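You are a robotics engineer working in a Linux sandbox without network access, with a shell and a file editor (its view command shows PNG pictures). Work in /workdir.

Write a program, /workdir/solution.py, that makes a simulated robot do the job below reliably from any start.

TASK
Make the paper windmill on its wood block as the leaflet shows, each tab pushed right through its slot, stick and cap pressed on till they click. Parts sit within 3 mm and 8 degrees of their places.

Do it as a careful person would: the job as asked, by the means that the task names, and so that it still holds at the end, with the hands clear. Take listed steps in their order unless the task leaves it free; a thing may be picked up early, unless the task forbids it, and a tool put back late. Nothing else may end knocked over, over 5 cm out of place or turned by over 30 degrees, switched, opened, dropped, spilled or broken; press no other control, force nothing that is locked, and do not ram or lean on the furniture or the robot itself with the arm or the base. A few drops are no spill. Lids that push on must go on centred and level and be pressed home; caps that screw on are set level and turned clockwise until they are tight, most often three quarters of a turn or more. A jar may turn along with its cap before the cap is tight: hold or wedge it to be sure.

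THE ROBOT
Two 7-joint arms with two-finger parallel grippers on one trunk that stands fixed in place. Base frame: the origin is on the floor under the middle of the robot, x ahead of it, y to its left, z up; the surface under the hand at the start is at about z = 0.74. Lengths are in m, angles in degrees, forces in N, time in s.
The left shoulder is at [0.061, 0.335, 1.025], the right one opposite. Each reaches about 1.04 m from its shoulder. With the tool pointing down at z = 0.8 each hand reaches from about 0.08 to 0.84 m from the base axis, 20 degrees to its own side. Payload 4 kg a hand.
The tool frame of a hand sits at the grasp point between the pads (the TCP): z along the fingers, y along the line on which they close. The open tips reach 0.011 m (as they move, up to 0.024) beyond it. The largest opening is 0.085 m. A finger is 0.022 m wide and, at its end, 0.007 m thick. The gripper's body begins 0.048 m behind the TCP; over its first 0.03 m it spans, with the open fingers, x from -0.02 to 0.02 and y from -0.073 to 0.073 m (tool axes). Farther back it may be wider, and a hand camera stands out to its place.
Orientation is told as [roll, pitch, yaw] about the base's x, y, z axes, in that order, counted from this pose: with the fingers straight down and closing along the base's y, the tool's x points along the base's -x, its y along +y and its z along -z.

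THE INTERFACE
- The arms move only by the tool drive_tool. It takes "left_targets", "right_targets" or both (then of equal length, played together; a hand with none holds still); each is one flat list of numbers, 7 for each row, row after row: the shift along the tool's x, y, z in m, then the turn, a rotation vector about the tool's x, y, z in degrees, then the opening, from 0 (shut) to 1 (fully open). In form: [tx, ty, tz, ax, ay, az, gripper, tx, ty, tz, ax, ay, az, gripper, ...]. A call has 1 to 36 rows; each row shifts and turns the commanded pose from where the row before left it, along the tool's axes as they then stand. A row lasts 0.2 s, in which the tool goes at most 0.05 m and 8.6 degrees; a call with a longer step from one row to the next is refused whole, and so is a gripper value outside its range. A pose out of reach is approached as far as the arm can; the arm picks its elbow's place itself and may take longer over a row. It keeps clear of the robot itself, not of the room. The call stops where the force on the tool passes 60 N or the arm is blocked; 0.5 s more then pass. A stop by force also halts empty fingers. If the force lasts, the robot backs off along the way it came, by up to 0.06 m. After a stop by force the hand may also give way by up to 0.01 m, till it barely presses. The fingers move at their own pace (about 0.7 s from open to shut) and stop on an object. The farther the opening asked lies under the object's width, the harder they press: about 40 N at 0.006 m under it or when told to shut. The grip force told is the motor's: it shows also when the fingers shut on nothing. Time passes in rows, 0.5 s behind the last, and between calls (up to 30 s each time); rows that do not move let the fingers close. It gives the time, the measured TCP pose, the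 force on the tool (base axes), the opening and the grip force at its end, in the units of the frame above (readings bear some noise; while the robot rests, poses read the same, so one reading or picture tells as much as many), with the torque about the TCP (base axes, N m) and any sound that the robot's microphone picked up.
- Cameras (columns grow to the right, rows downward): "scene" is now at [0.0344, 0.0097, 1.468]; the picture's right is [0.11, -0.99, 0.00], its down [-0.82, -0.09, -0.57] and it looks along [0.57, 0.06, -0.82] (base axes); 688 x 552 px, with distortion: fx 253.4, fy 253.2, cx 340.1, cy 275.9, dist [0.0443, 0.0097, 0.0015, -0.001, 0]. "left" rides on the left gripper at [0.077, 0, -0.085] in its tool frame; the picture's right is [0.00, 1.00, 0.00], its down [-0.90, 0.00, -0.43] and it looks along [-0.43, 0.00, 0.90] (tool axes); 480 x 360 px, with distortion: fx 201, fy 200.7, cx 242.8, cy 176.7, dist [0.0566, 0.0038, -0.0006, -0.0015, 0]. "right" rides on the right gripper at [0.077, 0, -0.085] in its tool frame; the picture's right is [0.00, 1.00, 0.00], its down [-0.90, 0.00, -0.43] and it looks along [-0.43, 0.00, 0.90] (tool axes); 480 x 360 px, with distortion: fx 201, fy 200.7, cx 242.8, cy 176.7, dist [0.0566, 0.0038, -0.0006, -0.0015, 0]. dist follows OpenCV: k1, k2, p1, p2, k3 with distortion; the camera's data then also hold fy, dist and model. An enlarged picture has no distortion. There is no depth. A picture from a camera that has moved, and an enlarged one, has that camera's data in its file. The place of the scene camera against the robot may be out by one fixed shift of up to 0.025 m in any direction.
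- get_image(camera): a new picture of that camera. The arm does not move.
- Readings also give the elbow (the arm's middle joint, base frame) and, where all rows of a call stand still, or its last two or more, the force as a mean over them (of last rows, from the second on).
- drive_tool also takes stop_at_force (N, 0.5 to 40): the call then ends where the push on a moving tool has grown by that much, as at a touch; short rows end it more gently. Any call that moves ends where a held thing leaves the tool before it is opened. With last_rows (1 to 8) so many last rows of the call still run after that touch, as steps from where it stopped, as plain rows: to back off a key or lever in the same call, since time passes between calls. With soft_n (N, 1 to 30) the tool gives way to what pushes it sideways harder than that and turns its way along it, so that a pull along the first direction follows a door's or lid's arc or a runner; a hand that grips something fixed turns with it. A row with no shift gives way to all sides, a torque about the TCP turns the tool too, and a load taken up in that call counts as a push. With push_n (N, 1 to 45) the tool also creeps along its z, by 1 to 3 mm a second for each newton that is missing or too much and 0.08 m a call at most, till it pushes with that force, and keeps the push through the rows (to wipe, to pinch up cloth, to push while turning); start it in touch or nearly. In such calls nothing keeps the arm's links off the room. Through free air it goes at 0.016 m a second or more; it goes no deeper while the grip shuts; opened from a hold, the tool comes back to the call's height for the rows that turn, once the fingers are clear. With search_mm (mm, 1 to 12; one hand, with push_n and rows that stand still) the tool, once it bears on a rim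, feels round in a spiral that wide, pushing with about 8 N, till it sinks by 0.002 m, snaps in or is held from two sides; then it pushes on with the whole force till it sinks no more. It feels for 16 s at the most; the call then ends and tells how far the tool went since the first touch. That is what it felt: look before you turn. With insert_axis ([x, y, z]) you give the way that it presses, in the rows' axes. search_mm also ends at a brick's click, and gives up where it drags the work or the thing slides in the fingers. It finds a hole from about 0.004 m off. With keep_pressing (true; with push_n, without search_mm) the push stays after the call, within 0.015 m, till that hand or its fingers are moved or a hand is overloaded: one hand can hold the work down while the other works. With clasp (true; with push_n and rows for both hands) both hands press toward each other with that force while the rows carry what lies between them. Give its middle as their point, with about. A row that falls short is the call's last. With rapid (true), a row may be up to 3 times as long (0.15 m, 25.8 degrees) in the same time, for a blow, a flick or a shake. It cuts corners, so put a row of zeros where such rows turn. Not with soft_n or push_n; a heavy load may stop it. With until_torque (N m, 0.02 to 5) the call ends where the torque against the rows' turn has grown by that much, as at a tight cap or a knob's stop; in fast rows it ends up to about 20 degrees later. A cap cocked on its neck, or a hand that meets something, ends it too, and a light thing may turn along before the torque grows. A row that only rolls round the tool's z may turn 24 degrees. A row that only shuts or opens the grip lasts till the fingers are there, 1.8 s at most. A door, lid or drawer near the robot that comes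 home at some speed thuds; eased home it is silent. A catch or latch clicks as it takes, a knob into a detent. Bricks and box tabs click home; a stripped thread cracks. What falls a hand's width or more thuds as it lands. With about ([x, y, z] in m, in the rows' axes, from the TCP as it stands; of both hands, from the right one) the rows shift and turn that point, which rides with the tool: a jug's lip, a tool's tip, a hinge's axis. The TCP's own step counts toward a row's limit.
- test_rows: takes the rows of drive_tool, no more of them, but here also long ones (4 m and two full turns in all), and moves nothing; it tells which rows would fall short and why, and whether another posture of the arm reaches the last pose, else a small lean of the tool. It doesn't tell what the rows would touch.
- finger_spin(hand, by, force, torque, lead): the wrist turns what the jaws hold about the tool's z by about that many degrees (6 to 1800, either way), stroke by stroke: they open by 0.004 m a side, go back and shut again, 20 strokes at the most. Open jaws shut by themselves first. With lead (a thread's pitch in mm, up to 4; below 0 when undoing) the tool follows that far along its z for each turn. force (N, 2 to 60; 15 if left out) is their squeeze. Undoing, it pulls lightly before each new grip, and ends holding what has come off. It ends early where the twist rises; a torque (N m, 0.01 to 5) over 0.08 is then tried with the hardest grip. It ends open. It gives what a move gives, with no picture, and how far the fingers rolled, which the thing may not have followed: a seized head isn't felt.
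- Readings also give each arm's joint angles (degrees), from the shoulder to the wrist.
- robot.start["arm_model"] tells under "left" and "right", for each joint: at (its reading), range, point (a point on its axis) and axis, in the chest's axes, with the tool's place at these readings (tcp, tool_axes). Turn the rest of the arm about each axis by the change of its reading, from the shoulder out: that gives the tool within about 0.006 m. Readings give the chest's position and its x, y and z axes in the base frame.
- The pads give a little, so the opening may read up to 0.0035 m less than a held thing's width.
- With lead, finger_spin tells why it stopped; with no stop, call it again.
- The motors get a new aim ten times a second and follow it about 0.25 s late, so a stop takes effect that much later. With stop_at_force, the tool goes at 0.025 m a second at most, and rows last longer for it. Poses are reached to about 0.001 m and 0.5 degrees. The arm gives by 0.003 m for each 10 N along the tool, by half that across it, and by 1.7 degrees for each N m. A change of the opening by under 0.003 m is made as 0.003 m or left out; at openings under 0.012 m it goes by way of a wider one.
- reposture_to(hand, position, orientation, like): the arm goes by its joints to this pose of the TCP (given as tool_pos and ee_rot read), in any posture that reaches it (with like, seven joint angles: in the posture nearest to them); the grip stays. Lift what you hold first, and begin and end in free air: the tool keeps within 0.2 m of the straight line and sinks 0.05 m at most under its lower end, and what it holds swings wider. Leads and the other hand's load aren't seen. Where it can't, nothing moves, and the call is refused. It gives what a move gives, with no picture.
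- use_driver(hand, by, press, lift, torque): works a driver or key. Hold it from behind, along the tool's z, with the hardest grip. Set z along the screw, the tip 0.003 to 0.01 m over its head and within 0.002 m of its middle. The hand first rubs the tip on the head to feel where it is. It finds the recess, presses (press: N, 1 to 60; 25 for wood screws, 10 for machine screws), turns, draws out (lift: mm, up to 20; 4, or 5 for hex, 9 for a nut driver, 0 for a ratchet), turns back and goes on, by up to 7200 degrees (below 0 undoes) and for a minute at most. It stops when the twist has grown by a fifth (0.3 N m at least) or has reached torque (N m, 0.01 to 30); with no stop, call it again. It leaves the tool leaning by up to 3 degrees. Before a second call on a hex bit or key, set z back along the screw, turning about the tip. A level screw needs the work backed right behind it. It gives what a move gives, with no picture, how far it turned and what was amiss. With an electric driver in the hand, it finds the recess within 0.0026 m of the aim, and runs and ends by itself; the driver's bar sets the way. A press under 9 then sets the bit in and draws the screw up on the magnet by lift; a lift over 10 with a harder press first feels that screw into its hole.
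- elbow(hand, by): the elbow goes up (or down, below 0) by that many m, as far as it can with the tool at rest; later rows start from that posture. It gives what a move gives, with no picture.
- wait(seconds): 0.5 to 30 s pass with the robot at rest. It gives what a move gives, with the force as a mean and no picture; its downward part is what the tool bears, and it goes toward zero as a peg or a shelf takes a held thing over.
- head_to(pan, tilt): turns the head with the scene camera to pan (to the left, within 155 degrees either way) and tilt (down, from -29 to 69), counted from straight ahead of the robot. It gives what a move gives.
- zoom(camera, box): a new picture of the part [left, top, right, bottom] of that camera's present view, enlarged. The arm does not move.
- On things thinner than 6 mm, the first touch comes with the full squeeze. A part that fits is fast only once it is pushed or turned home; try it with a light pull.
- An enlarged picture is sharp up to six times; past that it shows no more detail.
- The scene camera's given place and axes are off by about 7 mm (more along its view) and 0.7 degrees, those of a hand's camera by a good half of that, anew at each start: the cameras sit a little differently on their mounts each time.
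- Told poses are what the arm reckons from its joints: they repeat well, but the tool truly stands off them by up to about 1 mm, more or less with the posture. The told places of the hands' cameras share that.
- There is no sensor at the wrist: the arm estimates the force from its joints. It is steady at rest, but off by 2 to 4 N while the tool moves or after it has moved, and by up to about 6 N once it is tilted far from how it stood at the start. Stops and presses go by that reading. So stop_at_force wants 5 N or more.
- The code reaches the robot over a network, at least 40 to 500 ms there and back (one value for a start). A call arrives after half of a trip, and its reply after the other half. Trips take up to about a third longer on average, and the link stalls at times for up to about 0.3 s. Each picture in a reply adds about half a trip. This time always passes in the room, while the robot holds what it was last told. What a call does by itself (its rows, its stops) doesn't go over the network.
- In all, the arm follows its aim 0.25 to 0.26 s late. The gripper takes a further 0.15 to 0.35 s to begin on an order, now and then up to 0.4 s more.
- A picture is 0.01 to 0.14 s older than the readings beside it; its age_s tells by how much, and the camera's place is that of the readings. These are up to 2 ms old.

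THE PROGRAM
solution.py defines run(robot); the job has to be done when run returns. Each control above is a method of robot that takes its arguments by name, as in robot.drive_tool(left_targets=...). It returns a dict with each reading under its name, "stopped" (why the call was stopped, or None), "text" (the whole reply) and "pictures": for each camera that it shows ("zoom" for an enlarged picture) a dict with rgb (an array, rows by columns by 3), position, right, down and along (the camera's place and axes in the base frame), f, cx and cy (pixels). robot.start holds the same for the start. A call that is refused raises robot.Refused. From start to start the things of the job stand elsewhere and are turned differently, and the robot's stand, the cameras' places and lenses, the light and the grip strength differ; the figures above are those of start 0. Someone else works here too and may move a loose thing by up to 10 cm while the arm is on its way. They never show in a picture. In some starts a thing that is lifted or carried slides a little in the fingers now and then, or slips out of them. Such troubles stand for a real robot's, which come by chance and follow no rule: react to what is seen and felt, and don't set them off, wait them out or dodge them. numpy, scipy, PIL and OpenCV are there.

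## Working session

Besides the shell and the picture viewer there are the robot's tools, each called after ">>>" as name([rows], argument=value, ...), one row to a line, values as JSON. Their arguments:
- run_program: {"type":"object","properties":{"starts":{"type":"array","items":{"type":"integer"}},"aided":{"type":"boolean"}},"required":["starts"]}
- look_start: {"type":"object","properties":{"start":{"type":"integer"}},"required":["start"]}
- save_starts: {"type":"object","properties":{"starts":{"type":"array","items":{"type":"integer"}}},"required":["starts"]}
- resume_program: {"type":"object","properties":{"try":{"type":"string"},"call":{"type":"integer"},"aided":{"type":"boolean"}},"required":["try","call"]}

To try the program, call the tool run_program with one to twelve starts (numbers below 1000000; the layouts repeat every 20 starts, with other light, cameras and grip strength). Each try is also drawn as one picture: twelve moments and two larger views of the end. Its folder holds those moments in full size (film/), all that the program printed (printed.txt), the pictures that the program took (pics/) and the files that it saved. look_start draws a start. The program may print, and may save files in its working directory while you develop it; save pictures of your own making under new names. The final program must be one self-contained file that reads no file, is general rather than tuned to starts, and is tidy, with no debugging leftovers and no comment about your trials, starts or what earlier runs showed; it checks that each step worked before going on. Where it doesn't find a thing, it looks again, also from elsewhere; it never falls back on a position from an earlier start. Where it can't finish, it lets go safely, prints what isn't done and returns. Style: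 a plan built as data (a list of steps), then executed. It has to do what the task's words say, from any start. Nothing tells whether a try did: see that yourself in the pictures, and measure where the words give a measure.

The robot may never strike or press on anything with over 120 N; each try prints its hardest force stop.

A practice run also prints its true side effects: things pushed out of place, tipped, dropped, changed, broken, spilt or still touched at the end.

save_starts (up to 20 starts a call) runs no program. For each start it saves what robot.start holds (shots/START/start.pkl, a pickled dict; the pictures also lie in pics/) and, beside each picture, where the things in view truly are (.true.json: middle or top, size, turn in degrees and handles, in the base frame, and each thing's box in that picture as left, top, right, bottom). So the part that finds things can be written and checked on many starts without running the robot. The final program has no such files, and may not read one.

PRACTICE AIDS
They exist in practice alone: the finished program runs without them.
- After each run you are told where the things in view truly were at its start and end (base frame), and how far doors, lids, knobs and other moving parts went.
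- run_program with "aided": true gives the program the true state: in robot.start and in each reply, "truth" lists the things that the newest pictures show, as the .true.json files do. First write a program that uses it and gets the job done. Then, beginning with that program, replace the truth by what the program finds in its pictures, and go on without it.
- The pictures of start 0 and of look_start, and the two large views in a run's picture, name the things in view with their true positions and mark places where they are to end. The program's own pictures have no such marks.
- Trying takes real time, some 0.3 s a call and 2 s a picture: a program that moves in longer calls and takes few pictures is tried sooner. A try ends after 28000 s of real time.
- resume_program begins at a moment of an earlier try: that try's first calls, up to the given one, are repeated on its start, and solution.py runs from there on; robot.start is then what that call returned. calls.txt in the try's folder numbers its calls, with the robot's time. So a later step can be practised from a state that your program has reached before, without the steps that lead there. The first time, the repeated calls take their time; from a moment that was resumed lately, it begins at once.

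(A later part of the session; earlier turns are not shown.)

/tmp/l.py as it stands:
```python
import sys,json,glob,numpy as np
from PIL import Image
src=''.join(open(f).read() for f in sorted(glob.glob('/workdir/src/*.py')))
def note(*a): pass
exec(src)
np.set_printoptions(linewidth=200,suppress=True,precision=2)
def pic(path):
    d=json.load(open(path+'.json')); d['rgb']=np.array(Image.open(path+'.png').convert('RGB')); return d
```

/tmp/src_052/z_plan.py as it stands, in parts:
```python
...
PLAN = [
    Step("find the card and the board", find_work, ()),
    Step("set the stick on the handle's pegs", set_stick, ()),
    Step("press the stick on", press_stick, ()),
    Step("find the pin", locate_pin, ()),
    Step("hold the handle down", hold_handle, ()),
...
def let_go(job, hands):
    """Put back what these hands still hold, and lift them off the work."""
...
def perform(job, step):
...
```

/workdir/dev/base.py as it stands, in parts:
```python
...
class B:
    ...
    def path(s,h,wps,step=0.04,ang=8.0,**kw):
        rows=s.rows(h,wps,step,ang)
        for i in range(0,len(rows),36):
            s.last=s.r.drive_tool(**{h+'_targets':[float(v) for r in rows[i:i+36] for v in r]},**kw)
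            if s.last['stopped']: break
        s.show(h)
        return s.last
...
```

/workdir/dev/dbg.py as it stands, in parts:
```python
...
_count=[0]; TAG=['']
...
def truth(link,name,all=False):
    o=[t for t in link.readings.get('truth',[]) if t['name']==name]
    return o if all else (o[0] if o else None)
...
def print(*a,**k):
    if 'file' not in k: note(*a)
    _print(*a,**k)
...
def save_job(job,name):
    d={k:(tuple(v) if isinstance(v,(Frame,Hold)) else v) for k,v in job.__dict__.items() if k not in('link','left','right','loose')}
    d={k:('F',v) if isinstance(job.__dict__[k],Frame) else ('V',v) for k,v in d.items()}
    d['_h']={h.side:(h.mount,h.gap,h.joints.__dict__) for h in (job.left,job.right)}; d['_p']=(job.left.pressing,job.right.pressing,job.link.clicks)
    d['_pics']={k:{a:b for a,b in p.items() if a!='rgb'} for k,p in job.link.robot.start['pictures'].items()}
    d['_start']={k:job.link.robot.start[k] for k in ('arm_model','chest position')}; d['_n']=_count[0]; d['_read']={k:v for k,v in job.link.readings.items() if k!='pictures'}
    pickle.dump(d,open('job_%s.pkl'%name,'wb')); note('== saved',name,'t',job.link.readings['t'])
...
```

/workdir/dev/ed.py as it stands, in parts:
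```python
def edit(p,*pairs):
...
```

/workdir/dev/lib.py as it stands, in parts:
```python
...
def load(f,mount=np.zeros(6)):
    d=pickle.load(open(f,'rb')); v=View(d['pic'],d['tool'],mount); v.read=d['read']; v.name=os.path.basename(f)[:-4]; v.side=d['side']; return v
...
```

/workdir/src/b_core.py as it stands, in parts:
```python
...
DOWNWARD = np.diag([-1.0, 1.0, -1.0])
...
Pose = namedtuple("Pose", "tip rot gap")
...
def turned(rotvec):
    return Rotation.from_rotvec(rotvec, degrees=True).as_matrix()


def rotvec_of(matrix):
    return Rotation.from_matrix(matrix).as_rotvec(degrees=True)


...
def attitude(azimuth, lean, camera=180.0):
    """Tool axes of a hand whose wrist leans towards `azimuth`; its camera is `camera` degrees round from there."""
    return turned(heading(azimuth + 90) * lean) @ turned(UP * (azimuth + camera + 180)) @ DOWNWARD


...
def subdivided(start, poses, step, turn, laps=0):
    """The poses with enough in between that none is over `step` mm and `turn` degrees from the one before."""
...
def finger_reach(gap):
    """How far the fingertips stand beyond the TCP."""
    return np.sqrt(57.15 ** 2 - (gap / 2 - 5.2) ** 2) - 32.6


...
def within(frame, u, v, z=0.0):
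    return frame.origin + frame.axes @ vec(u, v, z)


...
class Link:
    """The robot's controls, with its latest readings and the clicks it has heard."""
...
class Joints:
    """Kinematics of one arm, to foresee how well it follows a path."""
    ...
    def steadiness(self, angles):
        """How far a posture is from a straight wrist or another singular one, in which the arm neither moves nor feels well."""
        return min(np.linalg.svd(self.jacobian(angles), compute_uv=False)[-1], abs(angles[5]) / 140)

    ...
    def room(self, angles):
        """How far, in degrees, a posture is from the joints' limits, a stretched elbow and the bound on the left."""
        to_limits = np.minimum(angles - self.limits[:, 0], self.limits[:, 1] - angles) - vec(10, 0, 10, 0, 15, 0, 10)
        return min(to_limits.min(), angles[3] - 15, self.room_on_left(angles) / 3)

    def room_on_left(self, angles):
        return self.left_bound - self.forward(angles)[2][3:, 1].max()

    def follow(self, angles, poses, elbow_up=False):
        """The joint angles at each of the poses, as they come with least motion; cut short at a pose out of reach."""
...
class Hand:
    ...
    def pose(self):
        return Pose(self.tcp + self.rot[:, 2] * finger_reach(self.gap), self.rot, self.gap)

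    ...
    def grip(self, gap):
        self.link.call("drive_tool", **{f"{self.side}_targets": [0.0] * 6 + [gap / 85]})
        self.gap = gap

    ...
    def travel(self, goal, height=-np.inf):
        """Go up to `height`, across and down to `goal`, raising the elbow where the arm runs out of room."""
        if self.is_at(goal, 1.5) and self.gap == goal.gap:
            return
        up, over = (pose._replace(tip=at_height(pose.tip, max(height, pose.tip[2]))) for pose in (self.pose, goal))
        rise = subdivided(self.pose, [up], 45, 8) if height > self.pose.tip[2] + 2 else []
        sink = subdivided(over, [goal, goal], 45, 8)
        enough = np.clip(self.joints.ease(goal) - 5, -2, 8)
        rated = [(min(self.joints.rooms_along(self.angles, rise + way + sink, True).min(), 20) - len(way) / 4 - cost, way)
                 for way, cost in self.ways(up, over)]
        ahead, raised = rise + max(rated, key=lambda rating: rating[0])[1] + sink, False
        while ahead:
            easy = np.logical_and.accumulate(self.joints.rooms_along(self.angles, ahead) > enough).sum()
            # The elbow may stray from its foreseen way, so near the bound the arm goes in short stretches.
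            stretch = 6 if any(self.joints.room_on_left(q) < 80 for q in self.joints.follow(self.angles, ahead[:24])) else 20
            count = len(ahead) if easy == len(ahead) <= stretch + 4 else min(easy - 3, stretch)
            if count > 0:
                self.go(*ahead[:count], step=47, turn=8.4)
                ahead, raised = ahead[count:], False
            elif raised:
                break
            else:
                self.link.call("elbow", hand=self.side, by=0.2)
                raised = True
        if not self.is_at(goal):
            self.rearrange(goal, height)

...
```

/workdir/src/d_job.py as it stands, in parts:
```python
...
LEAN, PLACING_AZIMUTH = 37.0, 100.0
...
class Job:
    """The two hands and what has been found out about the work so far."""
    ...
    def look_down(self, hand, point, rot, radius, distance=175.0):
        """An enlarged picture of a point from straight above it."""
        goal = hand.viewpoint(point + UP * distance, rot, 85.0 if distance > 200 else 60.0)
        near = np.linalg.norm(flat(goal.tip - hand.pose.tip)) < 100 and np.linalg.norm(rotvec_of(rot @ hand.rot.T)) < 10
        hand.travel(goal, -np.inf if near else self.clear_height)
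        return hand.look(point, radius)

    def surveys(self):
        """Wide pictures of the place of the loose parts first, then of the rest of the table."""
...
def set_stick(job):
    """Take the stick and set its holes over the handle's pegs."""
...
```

```bash
cd /workdir && cat > /tmp/el2.py <<'EOF'
exec(open('/tmp/l.py').read())
import pickle
out=[]
for d in sorted(sum((glob.glob('runs/%s_start*'%a) for a in sys.argv[1:]),[])):
    try: P=pickle.load(open(d+'/job_s0.pkl','rb'))
    except Exception as e: continue
    J=Joints.__new__(Joints); J.__dict__.update(P['_h']['left'][2]); prev=None
    for l in open(d+'/log.txt'):
        t=l.split()
        if t[3]!='l': continue
        b=[np.array([float(x) for x in s.replace(',',' ').split()]) for s in re.findall(r'\[([^\]]*)\]',l)]
        tcp,rpy,F,q,E=b[:5]; n=int(t[4])
        rot=Rotation.from_euler('xyz',rpy,degrees=True).as_matrix()@DOWNWARD; pose=Pose(tcp+rot[:,2]*finger_reach(85),rot,85.)
        if prev is not None and n>3 and (np.linalg.norm(pose.tip-prev[0].tip)>60 or np.linalg.norm(rotvec_of(rot@prev[0].rot.T))>20):
            best=None
            for laps in (0,1,-1):
                way=subdivided(prev[0],[pose],45,8,laps)
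                if len(way)>n+4: continue
                tr=J.follow(prev[1],way)
                if len(tr)==len(way) and (best is None or abs(tr[-1][6]-q[6])<abs(best[-1][6]-q[6])): best=tr
            if best: out.append((n,min(abs(x[1]) for x in [prev[1]]+best),min(J.steadiness(x) for x in best),J.room_on_left(best[-1])-J.room_on_left(q),J.room_on_left(prev[1]),J.room_on_left(q),min(J.room(x) for x in best),int(d[-2:]),int(t[0])))
        prev=(pose,q)
out=np.array(out); np.save('/tmp/el.npy',out); print(len(out))
for lo,hi in ((0,10),(10,15),(15,20),(20,25),(25,30),(30,40),(40,90)):
    m=(out[:,1]>=lo)&(out[:,1]<hi)
    if m.any(): print(lo,hi,m.sum(),'err pct',np.percentile(out[m,3],[0,10,50,90,100]).round(),'per row max',(out[m,3]/out[m,0]).max().round(1))
print(out[np.argsort(-out[:,3])[:25]].round(2))
EOF
python3 /tmp/el2.py 043 046 053 045
```

```text
1233
0 10 18 err pct [-61.  -4.   1.   4.   4.] per row max 0.4
10 15 80 err pct [-12.  -4.  -0.   4. 117.] per row max 9.8
15 20 73 err pct [-22.  -4.   0.   4.  58.] per row max 5.3
20 25 185 err pct [-33.  -6.  -0.   3.  72.] per row max 7.2
25 30 245 err pct [-58.  -6.  -0.   3.  53.] per row max 7.6
30 40 451 err pct [-37.  -8.  -1.   3.  47.] per row max 2.8
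40 90 181 err pct [-12.  -3.   0.   5.  18.] per row max 2.6
[[ 12.    12.73   0.35 117.06 214.96 -38.    26.36  75.    88.  ]
 [ 10.    23.54   0.24  72.15 213.04 -38.96  11.06  66.    30.  ]
 [ 11.    18.     0.25  58.13 262.81  46.06  34.73  62.    81.  ]
 [  7.    25.94   0.31  53.35 286.38  64.46  33.86  94.    11.  ]
 [ 17.    36.23   0.    47.27 428.5  213.9   28.6   75.   124.  ]
 [  7.    23.84   0.31  44.62 287.17  64.81  33.81  67.    11.  ]
 [  7.    23.15   0.32  44.34 301.41  86.    33.21  87.    11.  ]
 [  7.    28.44   0.28  42.08 251.57  29.04  23.71  55.    11.  ]
 [  7.    24.     0.31  38.93 270.86  56.6   31.84  64.    11.  ]
 [  7.    28.79   0.27  36.1  247.02  15.54  17.22  90.    13.  ]
 [  7.    28.65   0.34  35.54 295.88  74.14  36.56  62.    11.  ]
 [  7.    25.94   0.3   33.74 260.62  27.16  20.3   84.    12.  ]
 [  7.    27.02   0.29  33.15 235.57   5.25  12.8   54.    11.  ]
 [  6.    29.4    0.27  29.75 209.52  19.39  16.38  75.    14.  ]
 [ 11.    24.01   0.36  25.86 203.4    5.51  10.46  66.    90.  ]
 [ 24.    36.29   0.13  23.81  80.79 442.93  32.16  75.   119.  ]
 [  6.    29.57   0.26  23.3  216.31  21.22  14.84  95.    14.  ]
 [ 10.    12.62   0.34  20.73 252.4   49.2   23.31  75.    31.  ]
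 [  7.    45.83   0.09  17.9  440.01 245.65  43.32   2.    36.  ]
 [  7.    51.25   0.14  16.63 417.72 217.35  49.91   8.    36.  ]
 [ 21.    42.59   0.38  15.41 133.99 380.75  28.54  64.    88.  ]
 [  7.    12.04   0.32  15.25 146.09  87.05  34.1   54.    69.  ]
 [  7.    47.92   0.09  15.23 433.49 245.19  43.22  62.    61.  ]
 [  6.    10.5    0.34  15.04 192.37 127.68  35.85  94.    73.  ]
 [ 20.    40.67   0.11  13.89  43.67 531.23  27.77  65.   126.  ]]
```

```bash
cd /workdir && cat > /tmp/e.py <<'EOF'
import sys; sys.path.insert(0,'dev')
from ed import edit
edit('src/b_core.py',
('''            # The elbow may stray from its foreseen way, so near the bound the arm goes in short stretches.
            stretch = 6 if any(self.joints.room_on_left(q) < 80 for q in self.joints.follow(self.angles, ahead[:24])) else 20
            count = len(ahead) if easy == len(ahead) <= stretch + 4 else min(easy - 3, stretch)
''','''            # An elbow that swings out may go twice as far as foreseen, so one stretch uses only part of its room.
            spare = np.array([self.joints.room_on_left(q) for q in [self.angles, *self.joints.follow(self.angles, ahead[:24])]])
            stretch = max(3, np.logical_and.accumulate(spare[1:] >= 0.6 * spare[0]).sum())
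            count = len(ahead) if easy == len(ahead) <= stretch else min(easy - 3, stretch)
'''))
EOF
python3 /tmp/e.py; cat > dev/x14.py <<'EOF'
# practice drops of the stick while the hand moves; then pictures of it
import traceback
_inner=Link.call
def arm_drop(job,side,ymax):
    hand=getattr(job,side); done=[0]
    def call(self,control,**a):
        key=side+'_targets'
        if control=='drive_tool' and key in a and hand.taken_at is not None and not done[0]:
            rows=np.array(a[key]).reshape(-1,7); p,R=hand.tcp,hand.rot
            for r,row in enumerate(rows):
                p=p+R@row[:3]*1000; R=R@turned(row[3:6])
                if p[1]-job.board.origin[1]<ymax and p[2]>job.board.origin[2]+35: break
            else: return _inner(self,control,**a)
            done[0]=1; rows=rows[:r+4].copy(); rows[r:,6]=0.4
            a[key]=[float(x) for x in rows.ravel()]; reply=_inner(self,control,**a); hand.grip(hand.gap)
            print('DROP row',r,round(ymax))
            return {**reply,'stopped':'stopped in row %d: the held thing left the tool'%r}
        return _inner(self,control,**a)
    Link.call=call
def run(robot):
    job=Job(robot); rng=np.random.default_rng(int(abs(robot.start['left_tool_pos'][0])*1e4)+int(abs(robot.start['right_tool_pos'][1])*1e4))
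    TAG[0]='s0'; perform(job,PLAN[0]); arm_drop(job,'left',rng.uniform(130,185) if rng.random()<0.7 else rng.uniform(-130,-40))
    try: set_stick(job)
    except Failed: let_go(job,[job.left])
    save_job(job,'drop'); print('call',_count[0]); TAG[0]='survey'
    next(job.surveys()); t=truth(job.link,'pinned stick')
    if t is None: job.look_down(job.left,within(job.board,0,-150),attitude(100,25),150,300); t=truth(job.link,'pinned stick')
    mid=1000*np.array(t['middle']); print(mid-job.board.origin,{k:v for k,v in t.items() if k in('turn','tilt','size')})
    TAG[0]='close'; job.look_down(job.left,mid,attitude(PLACING_AZIMUTH,25),85,240)
EOF
dev/mk.sh dev/x14.py -; python3 -c "
import json;print([t for t in json.load(open('/workdir/shots/115/pics/000_scene.true.json')) if t['name']=='pinned stick'])" 2>&1 | cut -c1-400
```

```text
Traceback (most recent call last):
  File "<string>", line 2, in <module>
    import json;print([t for t in json.load(open('/workdir/shots/115/pics/000_scene.true.json')) if t['name']=='pinned stick'])
                                                                                                    ~^^^^^^^^
TypeError: string indices must be integers, not 'str'
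```

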